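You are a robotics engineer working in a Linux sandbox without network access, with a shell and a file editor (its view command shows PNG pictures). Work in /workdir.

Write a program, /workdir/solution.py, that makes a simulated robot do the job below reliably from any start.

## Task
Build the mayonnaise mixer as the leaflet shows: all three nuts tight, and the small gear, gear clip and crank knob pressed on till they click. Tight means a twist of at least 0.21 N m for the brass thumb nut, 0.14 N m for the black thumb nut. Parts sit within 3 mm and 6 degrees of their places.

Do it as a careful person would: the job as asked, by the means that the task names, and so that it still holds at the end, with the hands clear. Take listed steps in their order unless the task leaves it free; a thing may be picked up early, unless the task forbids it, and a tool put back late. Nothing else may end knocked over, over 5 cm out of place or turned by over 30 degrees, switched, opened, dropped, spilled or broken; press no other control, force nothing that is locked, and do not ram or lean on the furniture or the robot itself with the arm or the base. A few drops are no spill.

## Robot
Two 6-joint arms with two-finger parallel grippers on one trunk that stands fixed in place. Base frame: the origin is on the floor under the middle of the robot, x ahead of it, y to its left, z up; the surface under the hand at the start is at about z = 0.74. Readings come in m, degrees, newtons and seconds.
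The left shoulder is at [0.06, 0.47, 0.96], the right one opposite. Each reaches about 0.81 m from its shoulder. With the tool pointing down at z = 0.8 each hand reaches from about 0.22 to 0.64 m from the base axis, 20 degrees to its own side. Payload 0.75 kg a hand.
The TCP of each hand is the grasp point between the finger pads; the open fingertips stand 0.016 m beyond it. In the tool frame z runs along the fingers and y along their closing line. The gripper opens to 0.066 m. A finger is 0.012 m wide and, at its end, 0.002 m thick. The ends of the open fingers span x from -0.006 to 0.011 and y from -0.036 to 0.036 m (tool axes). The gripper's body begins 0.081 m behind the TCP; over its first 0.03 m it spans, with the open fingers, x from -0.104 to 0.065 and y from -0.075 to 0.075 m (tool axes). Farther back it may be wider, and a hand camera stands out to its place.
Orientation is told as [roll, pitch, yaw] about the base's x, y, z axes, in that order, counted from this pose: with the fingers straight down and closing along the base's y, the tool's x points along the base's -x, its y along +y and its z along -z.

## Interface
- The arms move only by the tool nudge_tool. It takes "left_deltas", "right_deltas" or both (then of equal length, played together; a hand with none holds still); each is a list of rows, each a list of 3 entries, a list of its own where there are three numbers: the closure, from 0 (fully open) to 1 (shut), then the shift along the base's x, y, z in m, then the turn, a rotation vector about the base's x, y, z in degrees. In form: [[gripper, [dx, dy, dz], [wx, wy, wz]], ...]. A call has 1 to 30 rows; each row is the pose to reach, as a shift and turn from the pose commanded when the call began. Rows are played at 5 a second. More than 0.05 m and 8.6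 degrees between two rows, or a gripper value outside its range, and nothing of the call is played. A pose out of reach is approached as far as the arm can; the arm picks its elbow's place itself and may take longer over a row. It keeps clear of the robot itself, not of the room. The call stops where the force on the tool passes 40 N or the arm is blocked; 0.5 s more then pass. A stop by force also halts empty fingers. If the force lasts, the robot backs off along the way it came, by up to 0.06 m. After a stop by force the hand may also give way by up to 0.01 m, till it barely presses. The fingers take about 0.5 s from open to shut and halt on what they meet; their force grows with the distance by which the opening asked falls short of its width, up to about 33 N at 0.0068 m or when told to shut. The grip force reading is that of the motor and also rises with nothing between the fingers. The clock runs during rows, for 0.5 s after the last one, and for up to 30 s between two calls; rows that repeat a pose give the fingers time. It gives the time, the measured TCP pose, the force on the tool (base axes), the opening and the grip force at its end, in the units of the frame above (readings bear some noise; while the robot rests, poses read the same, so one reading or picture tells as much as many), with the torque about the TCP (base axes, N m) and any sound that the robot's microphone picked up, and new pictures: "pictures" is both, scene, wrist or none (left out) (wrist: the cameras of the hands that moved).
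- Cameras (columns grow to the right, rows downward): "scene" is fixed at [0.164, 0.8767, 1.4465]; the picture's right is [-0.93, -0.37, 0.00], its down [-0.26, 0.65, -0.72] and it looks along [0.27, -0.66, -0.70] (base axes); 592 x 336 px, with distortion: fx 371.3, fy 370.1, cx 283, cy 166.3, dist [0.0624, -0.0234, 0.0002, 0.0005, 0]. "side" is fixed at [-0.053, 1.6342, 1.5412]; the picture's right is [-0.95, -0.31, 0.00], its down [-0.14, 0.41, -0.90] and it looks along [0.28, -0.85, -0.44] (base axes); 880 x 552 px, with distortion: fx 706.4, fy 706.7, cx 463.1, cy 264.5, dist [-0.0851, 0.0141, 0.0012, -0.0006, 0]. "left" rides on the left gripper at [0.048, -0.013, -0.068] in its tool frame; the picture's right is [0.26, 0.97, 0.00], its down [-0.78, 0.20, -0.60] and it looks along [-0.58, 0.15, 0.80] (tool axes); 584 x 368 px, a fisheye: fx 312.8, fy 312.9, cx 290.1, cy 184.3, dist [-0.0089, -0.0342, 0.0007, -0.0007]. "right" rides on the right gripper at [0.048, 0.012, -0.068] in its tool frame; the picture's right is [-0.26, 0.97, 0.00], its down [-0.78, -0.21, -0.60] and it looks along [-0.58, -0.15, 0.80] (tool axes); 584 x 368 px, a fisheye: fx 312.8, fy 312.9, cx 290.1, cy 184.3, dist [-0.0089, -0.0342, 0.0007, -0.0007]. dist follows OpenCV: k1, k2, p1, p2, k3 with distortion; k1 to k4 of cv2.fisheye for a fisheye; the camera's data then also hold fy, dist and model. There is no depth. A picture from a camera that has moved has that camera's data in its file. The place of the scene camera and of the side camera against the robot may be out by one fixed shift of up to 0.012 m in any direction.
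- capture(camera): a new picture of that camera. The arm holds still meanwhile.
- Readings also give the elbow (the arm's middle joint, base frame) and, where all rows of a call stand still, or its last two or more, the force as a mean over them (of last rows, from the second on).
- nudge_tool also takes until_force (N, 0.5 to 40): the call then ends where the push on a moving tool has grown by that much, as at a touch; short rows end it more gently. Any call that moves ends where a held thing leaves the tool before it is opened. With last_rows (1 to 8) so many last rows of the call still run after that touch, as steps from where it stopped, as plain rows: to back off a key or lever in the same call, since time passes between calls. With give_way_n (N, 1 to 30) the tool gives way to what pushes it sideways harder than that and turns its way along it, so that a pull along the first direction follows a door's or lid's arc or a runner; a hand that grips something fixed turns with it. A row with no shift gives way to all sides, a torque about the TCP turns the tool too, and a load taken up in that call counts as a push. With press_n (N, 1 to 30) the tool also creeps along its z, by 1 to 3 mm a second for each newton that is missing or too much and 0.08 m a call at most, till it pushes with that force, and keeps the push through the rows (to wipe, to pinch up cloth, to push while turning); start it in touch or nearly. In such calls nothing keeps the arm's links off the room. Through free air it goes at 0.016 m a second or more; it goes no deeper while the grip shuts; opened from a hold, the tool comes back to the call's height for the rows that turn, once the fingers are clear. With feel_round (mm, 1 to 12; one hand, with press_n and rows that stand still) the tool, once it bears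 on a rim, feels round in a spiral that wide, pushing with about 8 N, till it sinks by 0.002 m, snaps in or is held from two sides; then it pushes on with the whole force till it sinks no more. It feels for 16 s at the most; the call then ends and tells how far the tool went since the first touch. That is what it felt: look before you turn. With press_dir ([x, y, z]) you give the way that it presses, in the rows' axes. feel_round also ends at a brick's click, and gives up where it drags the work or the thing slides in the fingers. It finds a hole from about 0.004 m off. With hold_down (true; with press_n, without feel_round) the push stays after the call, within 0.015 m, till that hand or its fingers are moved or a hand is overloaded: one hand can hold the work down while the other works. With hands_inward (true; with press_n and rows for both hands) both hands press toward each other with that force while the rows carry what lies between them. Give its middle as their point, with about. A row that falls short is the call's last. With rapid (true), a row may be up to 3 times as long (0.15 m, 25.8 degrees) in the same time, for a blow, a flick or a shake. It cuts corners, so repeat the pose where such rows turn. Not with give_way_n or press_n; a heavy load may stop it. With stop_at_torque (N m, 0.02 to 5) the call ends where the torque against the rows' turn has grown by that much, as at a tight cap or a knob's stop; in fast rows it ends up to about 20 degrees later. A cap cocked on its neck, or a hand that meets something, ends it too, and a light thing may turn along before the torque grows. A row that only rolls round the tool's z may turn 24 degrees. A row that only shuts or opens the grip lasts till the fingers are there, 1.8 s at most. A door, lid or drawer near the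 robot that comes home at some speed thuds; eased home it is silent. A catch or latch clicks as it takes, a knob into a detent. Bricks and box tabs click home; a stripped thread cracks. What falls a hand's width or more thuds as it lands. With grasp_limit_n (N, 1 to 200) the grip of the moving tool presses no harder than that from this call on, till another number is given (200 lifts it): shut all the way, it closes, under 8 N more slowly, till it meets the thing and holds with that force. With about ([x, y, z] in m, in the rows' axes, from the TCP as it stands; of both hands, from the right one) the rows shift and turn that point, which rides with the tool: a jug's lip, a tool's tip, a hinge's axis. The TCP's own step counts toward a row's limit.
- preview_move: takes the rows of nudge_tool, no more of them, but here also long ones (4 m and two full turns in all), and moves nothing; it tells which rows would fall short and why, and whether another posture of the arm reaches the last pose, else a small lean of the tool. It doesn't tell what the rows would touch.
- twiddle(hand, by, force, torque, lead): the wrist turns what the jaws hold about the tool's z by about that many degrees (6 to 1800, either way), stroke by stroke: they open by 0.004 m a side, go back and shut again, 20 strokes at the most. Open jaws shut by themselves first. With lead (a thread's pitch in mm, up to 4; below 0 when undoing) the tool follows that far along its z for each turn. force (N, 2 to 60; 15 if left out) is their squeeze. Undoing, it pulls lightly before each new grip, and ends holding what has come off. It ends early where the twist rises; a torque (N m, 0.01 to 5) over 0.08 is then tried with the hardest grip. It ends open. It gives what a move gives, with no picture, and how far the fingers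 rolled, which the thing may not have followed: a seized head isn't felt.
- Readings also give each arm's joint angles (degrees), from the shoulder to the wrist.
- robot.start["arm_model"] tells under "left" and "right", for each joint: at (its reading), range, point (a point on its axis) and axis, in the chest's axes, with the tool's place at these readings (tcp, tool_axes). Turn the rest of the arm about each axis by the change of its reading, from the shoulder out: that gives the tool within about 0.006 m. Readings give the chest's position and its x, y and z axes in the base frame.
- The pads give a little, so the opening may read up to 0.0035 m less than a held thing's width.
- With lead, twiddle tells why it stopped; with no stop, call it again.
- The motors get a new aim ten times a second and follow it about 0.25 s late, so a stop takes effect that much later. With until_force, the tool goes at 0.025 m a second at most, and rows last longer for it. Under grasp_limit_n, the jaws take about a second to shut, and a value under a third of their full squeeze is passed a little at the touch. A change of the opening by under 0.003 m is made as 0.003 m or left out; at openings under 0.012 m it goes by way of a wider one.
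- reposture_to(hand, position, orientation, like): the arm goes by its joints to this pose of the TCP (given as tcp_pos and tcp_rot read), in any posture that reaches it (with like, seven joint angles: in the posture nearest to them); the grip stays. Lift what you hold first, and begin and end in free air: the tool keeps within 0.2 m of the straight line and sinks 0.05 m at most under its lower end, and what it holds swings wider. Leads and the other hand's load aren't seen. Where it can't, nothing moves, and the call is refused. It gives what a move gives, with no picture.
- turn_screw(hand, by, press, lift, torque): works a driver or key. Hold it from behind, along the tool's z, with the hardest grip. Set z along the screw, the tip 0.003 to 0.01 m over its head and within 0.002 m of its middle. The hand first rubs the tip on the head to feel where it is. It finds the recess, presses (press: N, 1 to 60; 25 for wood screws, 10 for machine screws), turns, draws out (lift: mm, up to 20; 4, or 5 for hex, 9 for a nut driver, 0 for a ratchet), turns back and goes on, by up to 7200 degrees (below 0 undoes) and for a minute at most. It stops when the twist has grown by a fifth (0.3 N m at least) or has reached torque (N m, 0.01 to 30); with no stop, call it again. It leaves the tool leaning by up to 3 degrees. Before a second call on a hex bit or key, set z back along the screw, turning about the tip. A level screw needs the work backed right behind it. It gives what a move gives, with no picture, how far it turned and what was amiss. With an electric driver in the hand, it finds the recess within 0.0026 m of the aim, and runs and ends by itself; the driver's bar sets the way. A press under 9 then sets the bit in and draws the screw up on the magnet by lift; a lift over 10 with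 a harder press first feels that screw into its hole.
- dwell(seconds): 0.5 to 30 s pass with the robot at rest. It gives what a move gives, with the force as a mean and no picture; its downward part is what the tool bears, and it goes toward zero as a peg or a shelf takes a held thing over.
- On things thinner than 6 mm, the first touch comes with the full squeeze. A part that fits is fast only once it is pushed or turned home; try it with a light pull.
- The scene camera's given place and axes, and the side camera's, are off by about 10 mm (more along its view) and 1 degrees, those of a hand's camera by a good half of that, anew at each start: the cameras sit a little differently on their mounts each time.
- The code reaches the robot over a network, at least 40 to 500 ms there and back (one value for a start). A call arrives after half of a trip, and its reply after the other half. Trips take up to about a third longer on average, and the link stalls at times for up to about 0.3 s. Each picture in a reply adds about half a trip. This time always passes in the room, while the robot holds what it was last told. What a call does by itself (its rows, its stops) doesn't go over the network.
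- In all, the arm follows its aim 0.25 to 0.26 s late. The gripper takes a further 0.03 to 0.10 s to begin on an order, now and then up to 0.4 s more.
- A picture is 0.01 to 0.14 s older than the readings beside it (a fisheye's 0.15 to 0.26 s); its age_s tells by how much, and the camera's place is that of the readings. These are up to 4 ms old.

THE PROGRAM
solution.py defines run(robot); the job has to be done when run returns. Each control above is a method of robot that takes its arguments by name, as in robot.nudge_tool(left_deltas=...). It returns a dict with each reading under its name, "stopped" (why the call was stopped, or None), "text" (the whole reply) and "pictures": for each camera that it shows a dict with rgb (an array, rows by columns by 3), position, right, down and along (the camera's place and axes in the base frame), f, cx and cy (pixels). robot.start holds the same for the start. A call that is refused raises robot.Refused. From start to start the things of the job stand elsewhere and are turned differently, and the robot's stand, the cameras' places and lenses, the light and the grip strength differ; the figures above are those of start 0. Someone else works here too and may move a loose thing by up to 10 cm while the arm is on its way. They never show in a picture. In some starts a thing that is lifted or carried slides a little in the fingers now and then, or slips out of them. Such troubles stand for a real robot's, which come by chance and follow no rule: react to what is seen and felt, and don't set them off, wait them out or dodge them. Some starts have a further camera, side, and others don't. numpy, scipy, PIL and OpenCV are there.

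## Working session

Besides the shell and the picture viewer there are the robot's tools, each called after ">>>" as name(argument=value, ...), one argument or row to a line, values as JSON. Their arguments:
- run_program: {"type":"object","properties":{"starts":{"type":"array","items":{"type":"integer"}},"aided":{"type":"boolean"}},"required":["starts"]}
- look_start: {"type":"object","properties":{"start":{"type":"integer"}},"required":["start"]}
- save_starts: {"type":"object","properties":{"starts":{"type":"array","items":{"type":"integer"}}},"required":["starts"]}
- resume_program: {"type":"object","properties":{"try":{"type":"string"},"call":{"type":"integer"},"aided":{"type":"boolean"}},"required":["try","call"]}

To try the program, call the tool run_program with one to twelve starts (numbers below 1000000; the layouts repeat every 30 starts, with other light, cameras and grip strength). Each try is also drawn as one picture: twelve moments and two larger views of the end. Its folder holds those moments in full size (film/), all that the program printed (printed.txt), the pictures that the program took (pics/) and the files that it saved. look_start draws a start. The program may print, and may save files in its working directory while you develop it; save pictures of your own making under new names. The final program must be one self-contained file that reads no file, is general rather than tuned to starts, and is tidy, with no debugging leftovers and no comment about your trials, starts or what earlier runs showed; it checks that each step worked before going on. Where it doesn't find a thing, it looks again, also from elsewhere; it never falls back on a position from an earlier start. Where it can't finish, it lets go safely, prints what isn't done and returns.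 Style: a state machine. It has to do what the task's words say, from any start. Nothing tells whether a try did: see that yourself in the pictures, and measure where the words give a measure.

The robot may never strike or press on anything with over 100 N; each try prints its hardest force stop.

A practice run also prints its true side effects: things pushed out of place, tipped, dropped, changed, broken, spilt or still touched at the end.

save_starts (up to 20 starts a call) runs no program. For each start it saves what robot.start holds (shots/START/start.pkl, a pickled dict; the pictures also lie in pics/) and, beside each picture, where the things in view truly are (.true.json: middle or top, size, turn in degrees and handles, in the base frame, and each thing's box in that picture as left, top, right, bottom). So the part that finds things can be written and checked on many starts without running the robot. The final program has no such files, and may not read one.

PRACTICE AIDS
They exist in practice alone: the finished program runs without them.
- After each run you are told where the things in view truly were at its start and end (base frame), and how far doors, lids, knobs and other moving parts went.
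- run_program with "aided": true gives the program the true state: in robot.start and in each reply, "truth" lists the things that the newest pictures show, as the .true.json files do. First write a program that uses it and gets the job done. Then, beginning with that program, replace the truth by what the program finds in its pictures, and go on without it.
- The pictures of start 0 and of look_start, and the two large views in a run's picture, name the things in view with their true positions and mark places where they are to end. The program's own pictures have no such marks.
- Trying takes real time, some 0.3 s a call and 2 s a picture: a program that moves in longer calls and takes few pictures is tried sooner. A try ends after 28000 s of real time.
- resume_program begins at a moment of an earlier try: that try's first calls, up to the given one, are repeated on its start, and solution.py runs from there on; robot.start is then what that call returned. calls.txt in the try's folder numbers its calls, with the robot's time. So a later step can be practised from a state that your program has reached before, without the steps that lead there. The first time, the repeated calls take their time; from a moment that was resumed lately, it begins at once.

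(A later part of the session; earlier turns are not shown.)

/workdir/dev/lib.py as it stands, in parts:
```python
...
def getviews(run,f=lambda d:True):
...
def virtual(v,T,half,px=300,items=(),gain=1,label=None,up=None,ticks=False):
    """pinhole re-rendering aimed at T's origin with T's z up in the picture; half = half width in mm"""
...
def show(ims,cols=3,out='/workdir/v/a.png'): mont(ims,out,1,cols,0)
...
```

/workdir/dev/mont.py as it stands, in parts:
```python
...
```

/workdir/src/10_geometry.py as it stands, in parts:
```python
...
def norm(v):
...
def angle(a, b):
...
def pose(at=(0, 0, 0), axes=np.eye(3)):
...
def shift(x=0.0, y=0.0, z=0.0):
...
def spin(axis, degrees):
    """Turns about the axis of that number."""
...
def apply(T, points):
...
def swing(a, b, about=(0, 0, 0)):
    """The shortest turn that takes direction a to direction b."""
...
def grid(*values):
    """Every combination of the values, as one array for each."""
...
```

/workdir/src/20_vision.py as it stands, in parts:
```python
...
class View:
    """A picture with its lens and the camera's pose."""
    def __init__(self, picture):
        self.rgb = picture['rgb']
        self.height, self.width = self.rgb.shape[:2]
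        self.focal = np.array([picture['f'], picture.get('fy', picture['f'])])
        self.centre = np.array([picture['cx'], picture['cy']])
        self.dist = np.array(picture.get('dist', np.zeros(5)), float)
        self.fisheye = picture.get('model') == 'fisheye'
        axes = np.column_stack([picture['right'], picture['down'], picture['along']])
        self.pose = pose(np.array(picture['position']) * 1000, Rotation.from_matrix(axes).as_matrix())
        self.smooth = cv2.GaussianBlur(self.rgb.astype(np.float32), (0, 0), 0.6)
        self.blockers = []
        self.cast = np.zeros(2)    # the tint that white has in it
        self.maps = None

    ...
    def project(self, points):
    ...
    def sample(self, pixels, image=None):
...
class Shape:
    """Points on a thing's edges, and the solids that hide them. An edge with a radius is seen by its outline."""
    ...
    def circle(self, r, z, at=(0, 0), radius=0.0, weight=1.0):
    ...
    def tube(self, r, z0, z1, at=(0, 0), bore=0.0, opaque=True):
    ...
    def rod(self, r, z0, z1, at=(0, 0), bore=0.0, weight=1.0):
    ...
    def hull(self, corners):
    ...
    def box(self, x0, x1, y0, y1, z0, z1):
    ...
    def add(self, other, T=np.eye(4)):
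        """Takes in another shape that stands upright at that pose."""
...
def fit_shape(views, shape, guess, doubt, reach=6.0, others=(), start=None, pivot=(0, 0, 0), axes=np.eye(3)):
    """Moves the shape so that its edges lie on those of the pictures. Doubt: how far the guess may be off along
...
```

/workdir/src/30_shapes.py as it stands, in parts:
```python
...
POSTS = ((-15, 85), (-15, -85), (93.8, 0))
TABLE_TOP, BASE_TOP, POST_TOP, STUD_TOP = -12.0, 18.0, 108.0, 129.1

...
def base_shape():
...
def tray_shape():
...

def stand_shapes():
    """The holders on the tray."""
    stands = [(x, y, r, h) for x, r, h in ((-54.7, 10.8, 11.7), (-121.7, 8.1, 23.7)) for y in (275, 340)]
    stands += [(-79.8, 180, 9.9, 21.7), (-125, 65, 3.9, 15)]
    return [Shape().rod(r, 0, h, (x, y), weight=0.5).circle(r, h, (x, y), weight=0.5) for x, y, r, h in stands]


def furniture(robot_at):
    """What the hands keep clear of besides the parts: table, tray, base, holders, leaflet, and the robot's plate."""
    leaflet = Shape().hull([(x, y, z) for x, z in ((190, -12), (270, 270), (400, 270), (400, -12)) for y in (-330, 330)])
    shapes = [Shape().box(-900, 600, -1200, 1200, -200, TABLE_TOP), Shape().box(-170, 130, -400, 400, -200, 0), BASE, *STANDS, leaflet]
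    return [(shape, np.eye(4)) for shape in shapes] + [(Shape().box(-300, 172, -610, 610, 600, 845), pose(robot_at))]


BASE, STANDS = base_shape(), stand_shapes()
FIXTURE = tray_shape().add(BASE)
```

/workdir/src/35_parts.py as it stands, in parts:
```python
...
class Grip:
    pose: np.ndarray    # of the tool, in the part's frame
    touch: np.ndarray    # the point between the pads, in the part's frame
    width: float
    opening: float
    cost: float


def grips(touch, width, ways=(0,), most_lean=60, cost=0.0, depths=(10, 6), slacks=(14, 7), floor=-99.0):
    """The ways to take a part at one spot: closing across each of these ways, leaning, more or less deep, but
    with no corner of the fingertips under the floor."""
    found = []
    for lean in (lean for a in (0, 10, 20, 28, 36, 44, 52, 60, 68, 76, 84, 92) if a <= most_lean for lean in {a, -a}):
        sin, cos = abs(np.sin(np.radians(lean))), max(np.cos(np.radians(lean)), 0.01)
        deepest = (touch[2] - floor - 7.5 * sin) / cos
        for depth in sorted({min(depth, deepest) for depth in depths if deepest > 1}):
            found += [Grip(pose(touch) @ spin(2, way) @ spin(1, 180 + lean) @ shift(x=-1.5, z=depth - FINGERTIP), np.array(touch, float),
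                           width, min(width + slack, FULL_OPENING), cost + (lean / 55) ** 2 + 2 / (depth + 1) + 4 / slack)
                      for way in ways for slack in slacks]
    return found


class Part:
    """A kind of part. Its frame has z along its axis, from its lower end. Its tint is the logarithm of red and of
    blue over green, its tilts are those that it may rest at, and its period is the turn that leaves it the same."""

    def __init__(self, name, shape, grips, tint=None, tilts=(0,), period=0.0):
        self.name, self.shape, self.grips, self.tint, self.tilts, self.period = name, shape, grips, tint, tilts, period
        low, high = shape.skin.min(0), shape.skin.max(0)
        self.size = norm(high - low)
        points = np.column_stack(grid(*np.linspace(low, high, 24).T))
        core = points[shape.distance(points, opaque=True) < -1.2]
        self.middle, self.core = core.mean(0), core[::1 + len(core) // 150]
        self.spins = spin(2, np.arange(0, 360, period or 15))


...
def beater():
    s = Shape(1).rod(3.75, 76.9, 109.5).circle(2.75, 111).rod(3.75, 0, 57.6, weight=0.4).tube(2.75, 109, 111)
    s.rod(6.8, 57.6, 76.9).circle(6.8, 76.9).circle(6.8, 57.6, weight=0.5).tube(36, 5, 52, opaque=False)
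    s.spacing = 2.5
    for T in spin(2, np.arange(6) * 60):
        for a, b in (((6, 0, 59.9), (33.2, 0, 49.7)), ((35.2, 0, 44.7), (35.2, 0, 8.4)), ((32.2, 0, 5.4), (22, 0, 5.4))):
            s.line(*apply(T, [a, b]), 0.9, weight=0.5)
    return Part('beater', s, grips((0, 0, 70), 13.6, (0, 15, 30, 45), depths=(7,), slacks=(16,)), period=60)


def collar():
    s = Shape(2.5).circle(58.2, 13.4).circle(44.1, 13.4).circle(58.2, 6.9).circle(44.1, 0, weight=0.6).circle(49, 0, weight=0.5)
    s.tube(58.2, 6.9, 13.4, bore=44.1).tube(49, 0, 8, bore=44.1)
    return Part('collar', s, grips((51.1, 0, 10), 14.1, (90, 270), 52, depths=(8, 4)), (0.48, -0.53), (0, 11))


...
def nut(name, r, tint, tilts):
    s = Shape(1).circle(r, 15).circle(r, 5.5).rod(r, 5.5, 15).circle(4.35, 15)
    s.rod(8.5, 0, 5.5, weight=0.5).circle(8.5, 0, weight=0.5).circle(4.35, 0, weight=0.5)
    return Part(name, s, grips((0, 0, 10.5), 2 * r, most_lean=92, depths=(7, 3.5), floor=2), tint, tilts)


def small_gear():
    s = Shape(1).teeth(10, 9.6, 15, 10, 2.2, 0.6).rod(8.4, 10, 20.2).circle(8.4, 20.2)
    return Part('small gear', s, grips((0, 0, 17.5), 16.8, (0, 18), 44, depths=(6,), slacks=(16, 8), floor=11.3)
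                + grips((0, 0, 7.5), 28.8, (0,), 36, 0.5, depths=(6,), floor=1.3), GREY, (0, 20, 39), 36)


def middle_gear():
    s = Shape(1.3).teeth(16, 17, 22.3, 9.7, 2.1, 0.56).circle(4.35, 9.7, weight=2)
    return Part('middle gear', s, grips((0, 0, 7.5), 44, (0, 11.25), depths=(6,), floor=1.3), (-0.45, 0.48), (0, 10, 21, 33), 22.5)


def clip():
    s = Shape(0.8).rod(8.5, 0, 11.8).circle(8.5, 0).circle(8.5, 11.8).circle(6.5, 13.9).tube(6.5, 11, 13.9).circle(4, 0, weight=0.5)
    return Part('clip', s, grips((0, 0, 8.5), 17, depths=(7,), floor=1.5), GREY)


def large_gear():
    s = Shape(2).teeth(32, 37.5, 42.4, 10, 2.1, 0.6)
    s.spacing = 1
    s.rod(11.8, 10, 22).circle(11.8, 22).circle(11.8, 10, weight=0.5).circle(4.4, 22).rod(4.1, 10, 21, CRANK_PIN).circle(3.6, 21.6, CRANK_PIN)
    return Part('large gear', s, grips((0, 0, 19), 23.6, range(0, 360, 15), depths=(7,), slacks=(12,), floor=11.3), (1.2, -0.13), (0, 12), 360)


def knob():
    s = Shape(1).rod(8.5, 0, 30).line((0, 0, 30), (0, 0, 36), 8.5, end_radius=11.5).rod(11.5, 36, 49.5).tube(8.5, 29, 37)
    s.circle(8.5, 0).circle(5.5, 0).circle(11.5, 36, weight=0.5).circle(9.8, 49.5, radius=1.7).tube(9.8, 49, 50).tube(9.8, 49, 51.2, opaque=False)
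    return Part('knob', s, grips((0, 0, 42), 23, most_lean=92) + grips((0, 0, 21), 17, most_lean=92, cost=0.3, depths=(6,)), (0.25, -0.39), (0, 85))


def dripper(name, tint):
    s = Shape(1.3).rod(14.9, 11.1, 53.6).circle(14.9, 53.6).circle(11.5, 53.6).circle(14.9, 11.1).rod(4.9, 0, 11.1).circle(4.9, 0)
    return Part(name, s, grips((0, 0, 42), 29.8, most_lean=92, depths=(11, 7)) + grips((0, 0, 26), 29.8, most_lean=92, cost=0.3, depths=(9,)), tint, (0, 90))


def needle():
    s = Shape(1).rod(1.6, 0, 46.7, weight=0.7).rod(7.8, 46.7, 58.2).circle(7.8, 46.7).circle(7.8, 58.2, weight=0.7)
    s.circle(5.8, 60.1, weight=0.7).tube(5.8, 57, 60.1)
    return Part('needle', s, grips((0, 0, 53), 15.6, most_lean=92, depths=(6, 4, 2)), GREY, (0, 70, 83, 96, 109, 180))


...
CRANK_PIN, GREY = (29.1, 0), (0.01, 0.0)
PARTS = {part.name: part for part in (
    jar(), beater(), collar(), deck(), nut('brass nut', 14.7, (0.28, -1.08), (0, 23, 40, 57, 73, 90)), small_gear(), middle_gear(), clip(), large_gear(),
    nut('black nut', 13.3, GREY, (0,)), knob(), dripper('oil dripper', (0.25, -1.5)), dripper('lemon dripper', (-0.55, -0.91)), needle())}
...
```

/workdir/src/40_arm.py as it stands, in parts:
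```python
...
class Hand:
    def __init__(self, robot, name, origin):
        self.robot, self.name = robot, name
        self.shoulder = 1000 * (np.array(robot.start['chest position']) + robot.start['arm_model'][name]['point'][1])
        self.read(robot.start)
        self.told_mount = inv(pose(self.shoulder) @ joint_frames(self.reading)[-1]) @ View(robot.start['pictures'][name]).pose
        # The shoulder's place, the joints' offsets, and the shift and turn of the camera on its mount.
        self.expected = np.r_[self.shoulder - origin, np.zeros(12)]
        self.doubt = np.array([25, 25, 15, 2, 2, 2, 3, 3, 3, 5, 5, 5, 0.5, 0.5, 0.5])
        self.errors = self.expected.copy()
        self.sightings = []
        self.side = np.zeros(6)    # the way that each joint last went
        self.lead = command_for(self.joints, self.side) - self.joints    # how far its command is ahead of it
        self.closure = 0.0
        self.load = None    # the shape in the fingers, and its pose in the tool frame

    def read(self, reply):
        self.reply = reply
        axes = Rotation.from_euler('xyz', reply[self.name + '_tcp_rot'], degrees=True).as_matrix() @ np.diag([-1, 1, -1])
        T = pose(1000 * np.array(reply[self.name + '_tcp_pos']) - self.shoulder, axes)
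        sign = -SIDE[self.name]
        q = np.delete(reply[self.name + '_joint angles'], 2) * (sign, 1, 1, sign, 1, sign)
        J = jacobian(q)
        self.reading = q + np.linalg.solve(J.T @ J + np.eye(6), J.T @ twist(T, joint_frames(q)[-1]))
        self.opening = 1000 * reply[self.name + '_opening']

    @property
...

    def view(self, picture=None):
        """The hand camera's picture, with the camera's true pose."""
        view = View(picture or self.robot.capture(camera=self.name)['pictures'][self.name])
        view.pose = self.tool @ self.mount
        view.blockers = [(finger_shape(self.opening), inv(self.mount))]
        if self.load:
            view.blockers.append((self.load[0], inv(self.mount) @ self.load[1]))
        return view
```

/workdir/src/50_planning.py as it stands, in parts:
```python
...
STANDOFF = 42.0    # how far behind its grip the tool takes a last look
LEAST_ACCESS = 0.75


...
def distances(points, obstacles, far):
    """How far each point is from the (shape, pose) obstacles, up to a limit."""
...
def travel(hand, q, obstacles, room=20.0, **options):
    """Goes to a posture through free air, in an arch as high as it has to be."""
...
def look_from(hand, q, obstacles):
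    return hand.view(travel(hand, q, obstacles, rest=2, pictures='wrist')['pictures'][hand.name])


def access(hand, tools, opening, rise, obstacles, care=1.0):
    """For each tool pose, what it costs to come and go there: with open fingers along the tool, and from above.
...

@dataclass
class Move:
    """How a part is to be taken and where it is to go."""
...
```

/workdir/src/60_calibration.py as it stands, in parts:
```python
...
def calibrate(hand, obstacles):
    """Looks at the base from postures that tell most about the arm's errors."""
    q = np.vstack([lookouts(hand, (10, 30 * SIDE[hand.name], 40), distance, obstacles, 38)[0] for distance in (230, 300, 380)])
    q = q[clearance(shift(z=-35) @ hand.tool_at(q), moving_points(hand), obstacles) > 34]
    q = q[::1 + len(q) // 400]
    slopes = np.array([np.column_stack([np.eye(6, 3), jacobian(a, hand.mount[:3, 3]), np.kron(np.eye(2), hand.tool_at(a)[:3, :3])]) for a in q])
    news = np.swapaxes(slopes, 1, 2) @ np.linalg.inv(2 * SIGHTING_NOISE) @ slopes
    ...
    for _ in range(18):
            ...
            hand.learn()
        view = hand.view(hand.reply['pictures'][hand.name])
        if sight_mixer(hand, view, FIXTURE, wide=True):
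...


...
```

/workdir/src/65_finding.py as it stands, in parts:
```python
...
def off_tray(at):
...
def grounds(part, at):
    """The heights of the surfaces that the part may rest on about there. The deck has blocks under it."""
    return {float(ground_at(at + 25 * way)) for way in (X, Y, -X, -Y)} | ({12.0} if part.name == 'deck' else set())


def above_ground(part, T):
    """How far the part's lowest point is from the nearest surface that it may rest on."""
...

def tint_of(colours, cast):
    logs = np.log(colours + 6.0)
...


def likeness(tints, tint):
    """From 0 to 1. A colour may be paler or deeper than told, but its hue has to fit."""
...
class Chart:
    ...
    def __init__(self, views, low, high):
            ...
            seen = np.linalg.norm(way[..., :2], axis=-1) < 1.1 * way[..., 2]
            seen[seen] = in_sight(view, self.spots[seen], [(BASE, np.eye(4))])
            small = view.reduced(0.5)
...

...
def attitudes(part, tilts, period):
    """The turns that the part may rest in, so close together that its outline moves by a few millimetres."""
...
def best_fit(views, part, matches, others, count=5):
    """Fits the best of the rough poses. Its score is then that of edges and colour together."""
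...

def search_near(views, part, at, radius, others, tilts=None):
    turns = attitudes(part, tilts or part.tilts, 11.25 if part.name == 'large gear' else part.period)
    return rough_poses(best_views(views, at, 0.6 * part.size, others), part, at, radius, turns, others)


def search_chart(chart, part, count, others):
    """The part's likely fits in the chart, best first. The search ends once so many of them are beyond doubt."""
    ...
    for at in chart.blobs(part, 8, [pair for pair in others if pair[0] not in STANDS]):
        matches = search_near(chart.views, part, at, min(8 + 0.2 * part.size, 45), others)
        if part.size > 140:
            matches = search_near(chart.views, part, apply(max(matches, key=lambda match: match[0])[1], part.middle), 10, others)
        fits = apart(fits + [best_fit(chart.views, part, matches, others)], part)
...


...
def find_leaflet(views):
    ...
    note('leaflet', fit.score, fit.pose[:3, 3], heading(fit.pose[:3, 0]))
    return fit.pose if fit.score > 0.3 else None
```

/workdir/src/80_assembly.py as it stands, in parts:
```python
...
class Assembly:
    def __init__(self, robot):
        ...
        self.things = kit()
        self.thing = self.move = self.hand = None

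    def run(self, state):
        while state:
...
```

View /workdir/v/a.png

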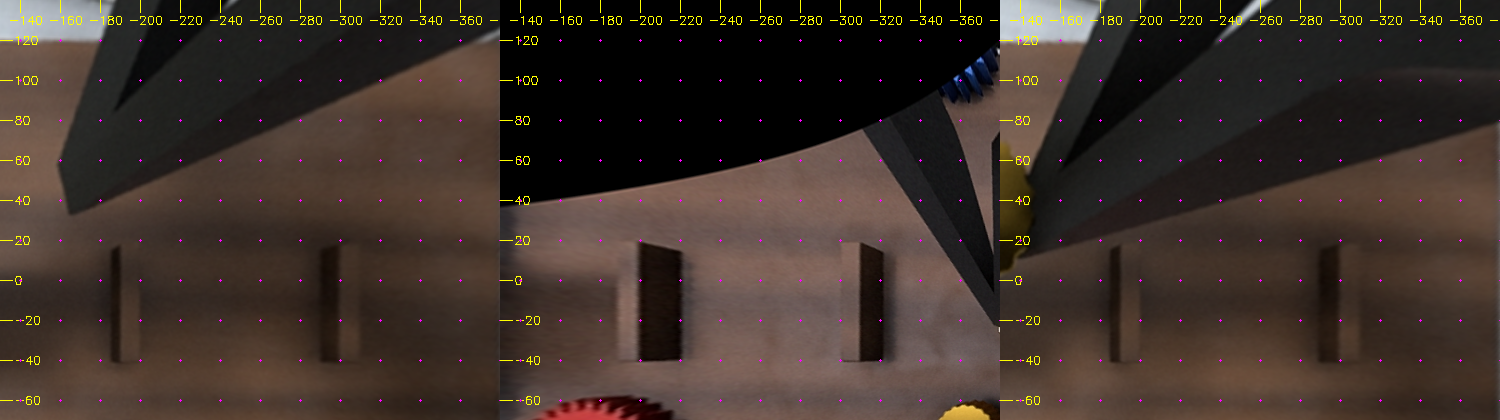

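```bash
cd /workdir && mkdir -p old && cp -r src old/src_a && python3 - <<'E'
import re
def sub(f,a,b,cnt=1):
    s=open(f).read(); assert a in s,(f,a); open(f,'w').write(s.replace(a,b,cnt))
# ---- shapes
f='src/30_shapes.py'
s=open(f).read()
i=s.index('def stand_shapes'); 
s=s[:i]+'''def stand_shapes():
    """The holders on the tray."""
    stands = [(x, y, r, h) for x, r, h in ((-54.7, 10.8, 11.7), (-121.7, 8.1, 23.7)) for y in (275, 340)]
    stands += [(-79.8, 180, 9.9, 21.7), (-125, 65, 3.9, 15)]
    blocks = ((-40, 18, -200, -190), (-40, 18, -310, -300), (99, 109, -275, -225))
    return [Shape().tube(r, 0, h, (x, y)) for x, y, r, h in stands] + [Shape().box(*sides, 0, BLOCK_TOP) for sides in blocks]


def upright(*shapes):
    """The shapes as (shape, pose) pairs."""
    return [(shape, np.eye(4)) for shape in shapes]


BASE, STANDS = base_shape(), stand_shapes()
FIXTURE = tray_shape().add(BASE)
SURFACES = Shape().box(-900, 600, -1200, 1200, -200, TABLE_TOP), Shape().box(-170, 130, -400, 400, -200, 0)
ROBOT_PLATE = Shape().box(-300, 172, -610, 610, 600, 845)    # in the robot's frame
# The room that the hands keep out of till they have seen what is in it.
ROOM_FOR_PARTS = Shape().box(-230, 200, -700, 750, 0, 110)
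ROOM_FOR_LEAFLET = Shape().hull([(x, y, z) for x, z in ((190, -12), (270, 270), (400, 270), (400, -12)) for y in (-330, 330)])


'''
s=s.replace('TABLE_TOP, BASE_TOP, POST_TOP, STUD_TOP = -12.0, 18.0, 108.0, 129.1','TABLE_TOP, BLOCK_TOP, BASE_TOP, POST_TOP, STUD_TOP = -12.0, 12.0, 18.0, 108.0, 129.1')
open(f,'w').write(s)
# ---- parts
f='src/35_parts.py'
sub(f,'''    touch: np.ndarray    # the point between the pads, in the part's frame
    width: float''','''    touch: np.ndarray    # the point between the pads, in the part's frame
    lean: float
    width: float''')
sub(f,'(0, 10, 20, 28, 36, 44, 52, 60, 68, 76, 84, 92) if','(0, 10, 20, 28, 36, 44, 52, 60, 68, 76, 84, 92, 120, 135) if')
sub(f,'''                           width, min(width + slack''','''                           lean, width, min(width + slack''')
sub(f,'''    blue over green, its tilts are those that it may rest at, and its period is the turn that leaves it the same."""

    def __init__(self, name, shape, grips, tint=None, tilts=(0,), period=0.0):
        self.name, self.shape, self.grips, self.tint, self.tilts, self.period = name, shape, grips, tint, tilts, period
''','''    blue over green, and its period is the turn that leaves it the same. It is looked for at its tilts, after a fall
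    at its tumbles too, and it may be put down at its rests."""

    def __init__(self, name, shape, grips, tint=None, period=0.0, tilts=(0,), tumbles=(), rests=(0,)):
        self.name, self.shape, self.grips, self.tint, self.period = name, shape, grips, tint, period
        self.tilts, self.tumbles, self.rests = tilts, tumbles, rests
''')
sub(f,"depths=(7,), slacks=(16,)), period=60)","depths=(7,), slacks=(16,)), period=60, rests=())")
sub(f,"(0.48, -0.53), (0, 11))","(0.48, -0.53), tilts=(0, 11))")
sub(f,"most_lean=92, depths=(7, 3.5), floor=2), tint, tilts)","most_lean=135, depths=(7, 3.5), floor=2), tint,\n                tilts=tilts, tumbles=(23, 40, 90, 180), rests=(0, 90))")
sub(f,"GREY, (0, 20, 39), 36)","GREY, 36, (0, 20, 39))")
sub(f,"(-0.45, 0.48), (0, 10, 21, 33), 22.5)","(-0.45, 0.48), 22.5, (0, 10, 21, 33))")
sub(f,"grips((0, 0, 8.5), 17, depths=(7,), floor=1.5), GREY)","grips((0, 0, 8.5), 17, depths=(7,), floor=1.5) + grips((0, 0, 7), 17, most_lean=135, cost=1.0, depths=(5,)),\n                GREY, tumbles=(90, 180), rests=(0, 90))")
sub(f,"(1.2, -0.13), (0, 12), 360)","(1.2, -0.13), 360, (0, 12))")
sub(f,"grips((0, 0, 42), 23, most_lean=92) + grips((0, 0, 21), 17, most_lean=92, cost=0.3, depths=(6,)), (0.25, -0.39), (0, 85))","grips((0, 0, 42), 23, most_lean=135) + grips((0, 0, 21), 17, most_lean=92, cost=0.3, depths=(6,)),\n                (0.25, -0.39), tilts=(0, 85), tumbles=(70, 100, 180), rests=(0, 85))")
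sub(f,"grips((0, 0, 42), 29.8, most_lean=92, depths=(11, 7)) + grips((0, 0, 26), 29.8, most_lean=92, cost=0.3, depths=(9,)), tint, (0, 90))","grips((0, 0, 42), 29.8, most_lean=135, depths=(11, 7)) + grips((0, 0, 26), 29.8, most_lean=92, cost=0.3, depths=(9,)),\n                tint, tilts=(0, 90), tumbles=(70, 110, 180), rests=(0, 90))")
sub(f,"most_lean=92, depths=(6, 4, 2)), GREY, (0, 70, 83, 96, 109, 180))","most_lean=135, depths=(6, 4, 2)), GREY, tilts=(0, 70, 83, 96, 109, 180), rests=(83,))")
# ---- arm
f='src/40_arm.py'
sub(f,'''        self.read(robot.start)
''','''        self.clicks = 0    # how many have been heard
        self.read(robot.start)
''')
sub(f,'''        self.load = None    # the shape in the fingers, and its pose in the tool frame
''','''        self.load = None    # the shape in the fingers, and its pose in the tool frame
        self.cast = np.zeros(2)
''')
sub(f,'''        self.opening = 1000 * reply[self.name + '_opening']
''','''        self.opening, self.squeeze = 1000 * reply[self.name + '_opening'], reply[self.name + '_grasp_force']
        self.clicks += any(word in str(reply.get('heard')) for word in ('snap', 'click'))
''')
sub(f,'''    def view(self, picture=None):
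        """The hand camera's picture, with the camera's true pose."""
        view = View(picture or self.robot.capture(camera=self.name)['pictures'][self.name])
        view.pose = self.tool @ self.mount
''','''    def view(self):
        """The hand camera's picture where the hand is, with the camera's true pose."""
        if self.name not in self.reply.get('pictures', ()):
            self.read(self.robot.capture(camera=self.name))
        view = View(self.reply['pictures'][self.name])
        view.hand, view.pose, view.cast = self, self.tool @ self.mount, self.cast
''')
sub('src/20_vision.py','''        self.blockers = []
''','''        self.hand = None
        self.blockers = []
''')
sub('src/60_calibration.py',"view = hand.view(hand.reply['pictures'][hand.name])","view = hand.view()")
# ---- planning
f='src/50_planning.py'
sub(f,'''LEAST_ACCESS = 0.75
''','''LIFT = 32.0    # how far a part is lifted off its ground
''')
sub(f,'''    return hand.view(travel(hand, q, obstacles, rest=2, pictures='wrist')['pictures'][hand.name])''','''    travel(hand, q, obstacles, rest=2, pictures='wrist')
    return hand.view()''')
s=open(f).read(); i=s.index('@dataclass\nclass Move')
s=s[:i]+'''def grip_costs(hand, grips, poses, rise, obstacles, care=1.0):
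    """The cost of access for each grip (rows) with the part at each pose (columns)."""
    tools = poses @ np.array([grip.pose for grip in grips])[:, None]
    openings = np.array([grip.opening for grip in grips])
    costs = np.zeros(tools.shape[:2])
    for opening in set(openings):
        rows = openings == opening
        costs[rows] = access(hand, tools[rows].reshape(-1, 4, 4), opening, rise, obstacles, care).reshape(-1, len(poses))
    return costs


@dataclass
class Hold:
    """A hand's grip on a part, and the pose of the part that suits it best out of several."""
    cost: float
    hand: Hand
    grip: Grip
    pose: np.ndarray


def holds(hands, part, poses, rise, obstacles, care=1.0, extra=0.0):
    """A hold for each hand and grip."""
    return [Hold(grip.cost / 2 + row.min(), hand, grip, poses[row.argmin()]) for hand in hands
            for grip, row in zip(part.grips, grip_costs(hand, part.grips, poses, rise, obstacles, care) + extra)]


def choice_of(options):
    """The best holds, no two of them with the same hand and lean."""
    kept = {}
    for hold in sorted(options, key=lambda hold: hold.cost):
        if np.isfinite(hold.cost):
            kept.setdefault((hold.hand, hold.grip.lean), hold)
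    return list(kept.values())[:14]


def resting_poses(part, tilt, things):
    """Poses at that tilt on free spots of the tray. Those of one row differ only by a turn about the part's axis."""
    spots = np.column_stack(grid(np.arange(-155, 120, 12), np.arange(-380, 381, 12), [8]))
    reach = np.linalg.norm(apply(spin(1, tilt), part.shape.skin - part.middle)[:, :2], axis=1).max()
    spots = spots[(distances(spots, things, reach + 20) > reach + 12) & (off_tray(spots) < -reach - 3)] * (1, 1, 0)
    lying = spin(1, tilt) @ pose(-part.middle)
    lying = shift(z=-apply(lying, part.shape.skin)[:, 2].min()) @ lying
    ways, twins = (np.arange(0, 360, 30), (0, 180)) if tilt else ([0], np.arange(0, 360, 15))
    return (pose(spots[::1 + len(spots) // 36])[:, None] @ spin(2, ways) @ lying).reshape(-1, 1, 4, 4) @ spin(2, twins)


def plan_stopover(part, takes, gives, things, obstacles):
    """Where to put the part down so that it can be taken anew for one of the holds that give it to its place:
    the cost in all, the hold that takes it now, and its pose there."""
    def costs_at(poses, hold):
        costs = grip_costs(hold.hand, [hold.grip], poses.reshape(-1, 4, 4), LIFT, obstacles, 0.5)
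        return hold.cost + hold.grip.cost / 2 + costs.reshape(poses.shape[:2])
    best, takes = (np.inf, None, None), choice_of(takes)
    for poses in (resting_poses(part, tilt, things) for tilt in part.rests):
        if len(poses) and takes:
            onward = np.min([costs_at(poses, hold).min(1) for hold in choice_of(gives)] + [np.full(len(poses), 30)], 0)
            costs = np.array([costs_at(poses, hold) for hold in takes]) + onward[:, None]
            k, row, twin = np.unravel_index(costs.argmin(), costs.shape)
            best = min(best, (costs.min(), takes[k], poses[row, twin]), key=lambda plan: plan[0])
    return best


'''
open(f,'w').write(s)
# ---- finding
f='src/65_finding.py'
sub(f,"({12.0} if part.name == 'deck' else set())","({BLOCK_TOP} if part.name == 'deck' else set())")
sub(f,'''def tint_of(colours''','''def rested(part, T):
    """The pose set right where it is all but upright, or all but on its ground."""
    if angle(T[:3, 2], Z) < 4:
        T = swing(T[:3, 2], Z, apply(T, part.middle)) @ T
    height = above_ground(part, T)
    return shift(z=-height) @ T if -5 < height < 2 else T


def tint_of(colours''')
sub(f,"[(BASE, np.eye(4))])","upright(BASE))")
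sub(f,'''def search_near(views, part, at, radius, others, tilts=None):
    turns = attitudes(part, tilts or part.tilts,''','''def search_near(views, part, at, radius, others, tilts):
    turns = attitudes(part, tilts,''')
sub(f,'def search_chart(chart, part, count, others):','def search_chart(chart, part, count, others, tilts):')
sub(f,'min(8 + 0.2 * part.size, 45), others)','min(8 + 0.2 * part.size, 45), others, tilts)')
sub(f,'part.middle), 10, others)','part.middle), 10, others, tilts)')
sub(f,'''    return fit.pose if fit.score > 0.3 else None
''','''    return fit.pose if fit.score > 0.3 else None
''')
E
tail -5 src/65_finding.py | cat -A | tail -4; python3 - <<'E'
import pickle
c=[c for c in pickle.load(open('/workdir/runs/017_start16/log.pkl','rb'))['calls'] if c['name']=='capture'][0]
print(list(c['rep'].keys()))
E
```

```text
    note('leaflet', fit.score, fit.pose[:3, 3], heading(fit.pose[:3, 0]))$
    return fit.pose if fit.score > 0.3 else None$
$
$
['stopped', 'text', 'taken', 'truth']
```

```bash
cd /workdir && export OMP_NUM_THREADS=1 OPENBLAS_NUM_THREADS=1 && python3 - <<'E'
def sub(f,a,b,cnt=1):
    s=open(f).read(); assert a in s,(f,a); open(f,'w').write(s.replace(a,b,cnt))
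sub('src/40_arm.py',"            self.read(self.robot.capture(camera=self.name))","            self.reply = {**self.reply, 'pictures': self.robot.capture(camera=self.name)['pictures']}")
E
grep -h gripped runs/017*/log.txt | awk '{print $5,$6}' | sort -u -k2,2n -k1,1n | tr '\n' ';'
cat > dev/t.py <<'E'
exec(open('/workdir/dev/lib.py').read())
ims=[]; P=PARTS['large gear']; PIN=Shape(1).rod(4.1, 10, 21, CRANK_PIN).circle(3.6, 21.6, CRANK_PIN)
for st in range(30,36):
    run=f'018_start{st}'; lab=pickle.load(open(f'runs/{run}/labels.pkl','rb')); l=lab[9]
    vs=getviews(run,lambda d:isinstance(d['tag'],tuple) and d['tag'][0]==9)
    f=best_fit(vs,P,search_near(vs,P,l['centre'],10,[],P.tilts),[]); T=f.pose
    poses = T @ spin(2, np.arange(-3,4)*11.25)
    pins = apply(poses, np.column_stack(grid(CRANK_PIN[0] + np.array([-2, 0, 2]), (-2, 0, 2), (14, 17, 20))))
    pale = np.mean([(1 - likeness(tint_of(v.sample(v.project(pins)), v.cast), P.tint)) for v in vs],(0,2))
    print(st,round(f.score,2),pale,np.array([fit_shape(vs,PIN,Q,[.3]*6,3,[(Shape().tube(11.8,10,22),Q)]).score for Q in poses]))
    ims+=[virtual(v,T@shift(z=12),50,260,[(P.shape,T)],gain=1.4,label=st) for v in vs[:1]]
show(ims,6)
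E
python3 dev/t.py
```

```text
2.7 4;3.3 4;3.4 4;12.6 13.6;12.7 13.6;12.9 13.6;11.7 14.1;13.3 14.1;13.4 14.1;15.5 16.8;15.6 16.8;16.0 17;22.8 23.6;25.8 26.6;28.3 29.4;28.5 29.4;28.6 29.4;28.9 29.4;42.6 44;43.5 44;43.5 44.2;56.6 57.2;56.7 57.2;30 0.64 [0.09 0.09 0.44 0.68 0.24 0.1  0.09] [0.06 0.07 0.08 0.53 0.15 0.   0.  ]
31 0.64 [0.23 0.21 0.41 0.64 0.17 0.13 0.14] [0.09 0.07 0.13 0.56 0.05 0.04 0.03]
32 0.62 [0.16 0.14 0.2  0.52 0.41 0.14 0.14] [0.14 0.1  0.11 0.52 0.2  0.19 0.15]
33 0.64 [0.1  0.1  0.5  0.69 0.28 0.1  0.08] [0.03 0.05 0.08 0.5  0.18 0.01 0.01]
34 0.62 [0.1  0.1  0.42 0.65 0.15 0.09 0.09] [0.04 0.03 0.04 0.48 0.09 0.01 0.  ]
35 0.55 [0.48 0.52 0.55 0.69 0.66 0.48 0.44] [0.06 0.16 0.23 0.55 0.17 0.06 0.04]
```

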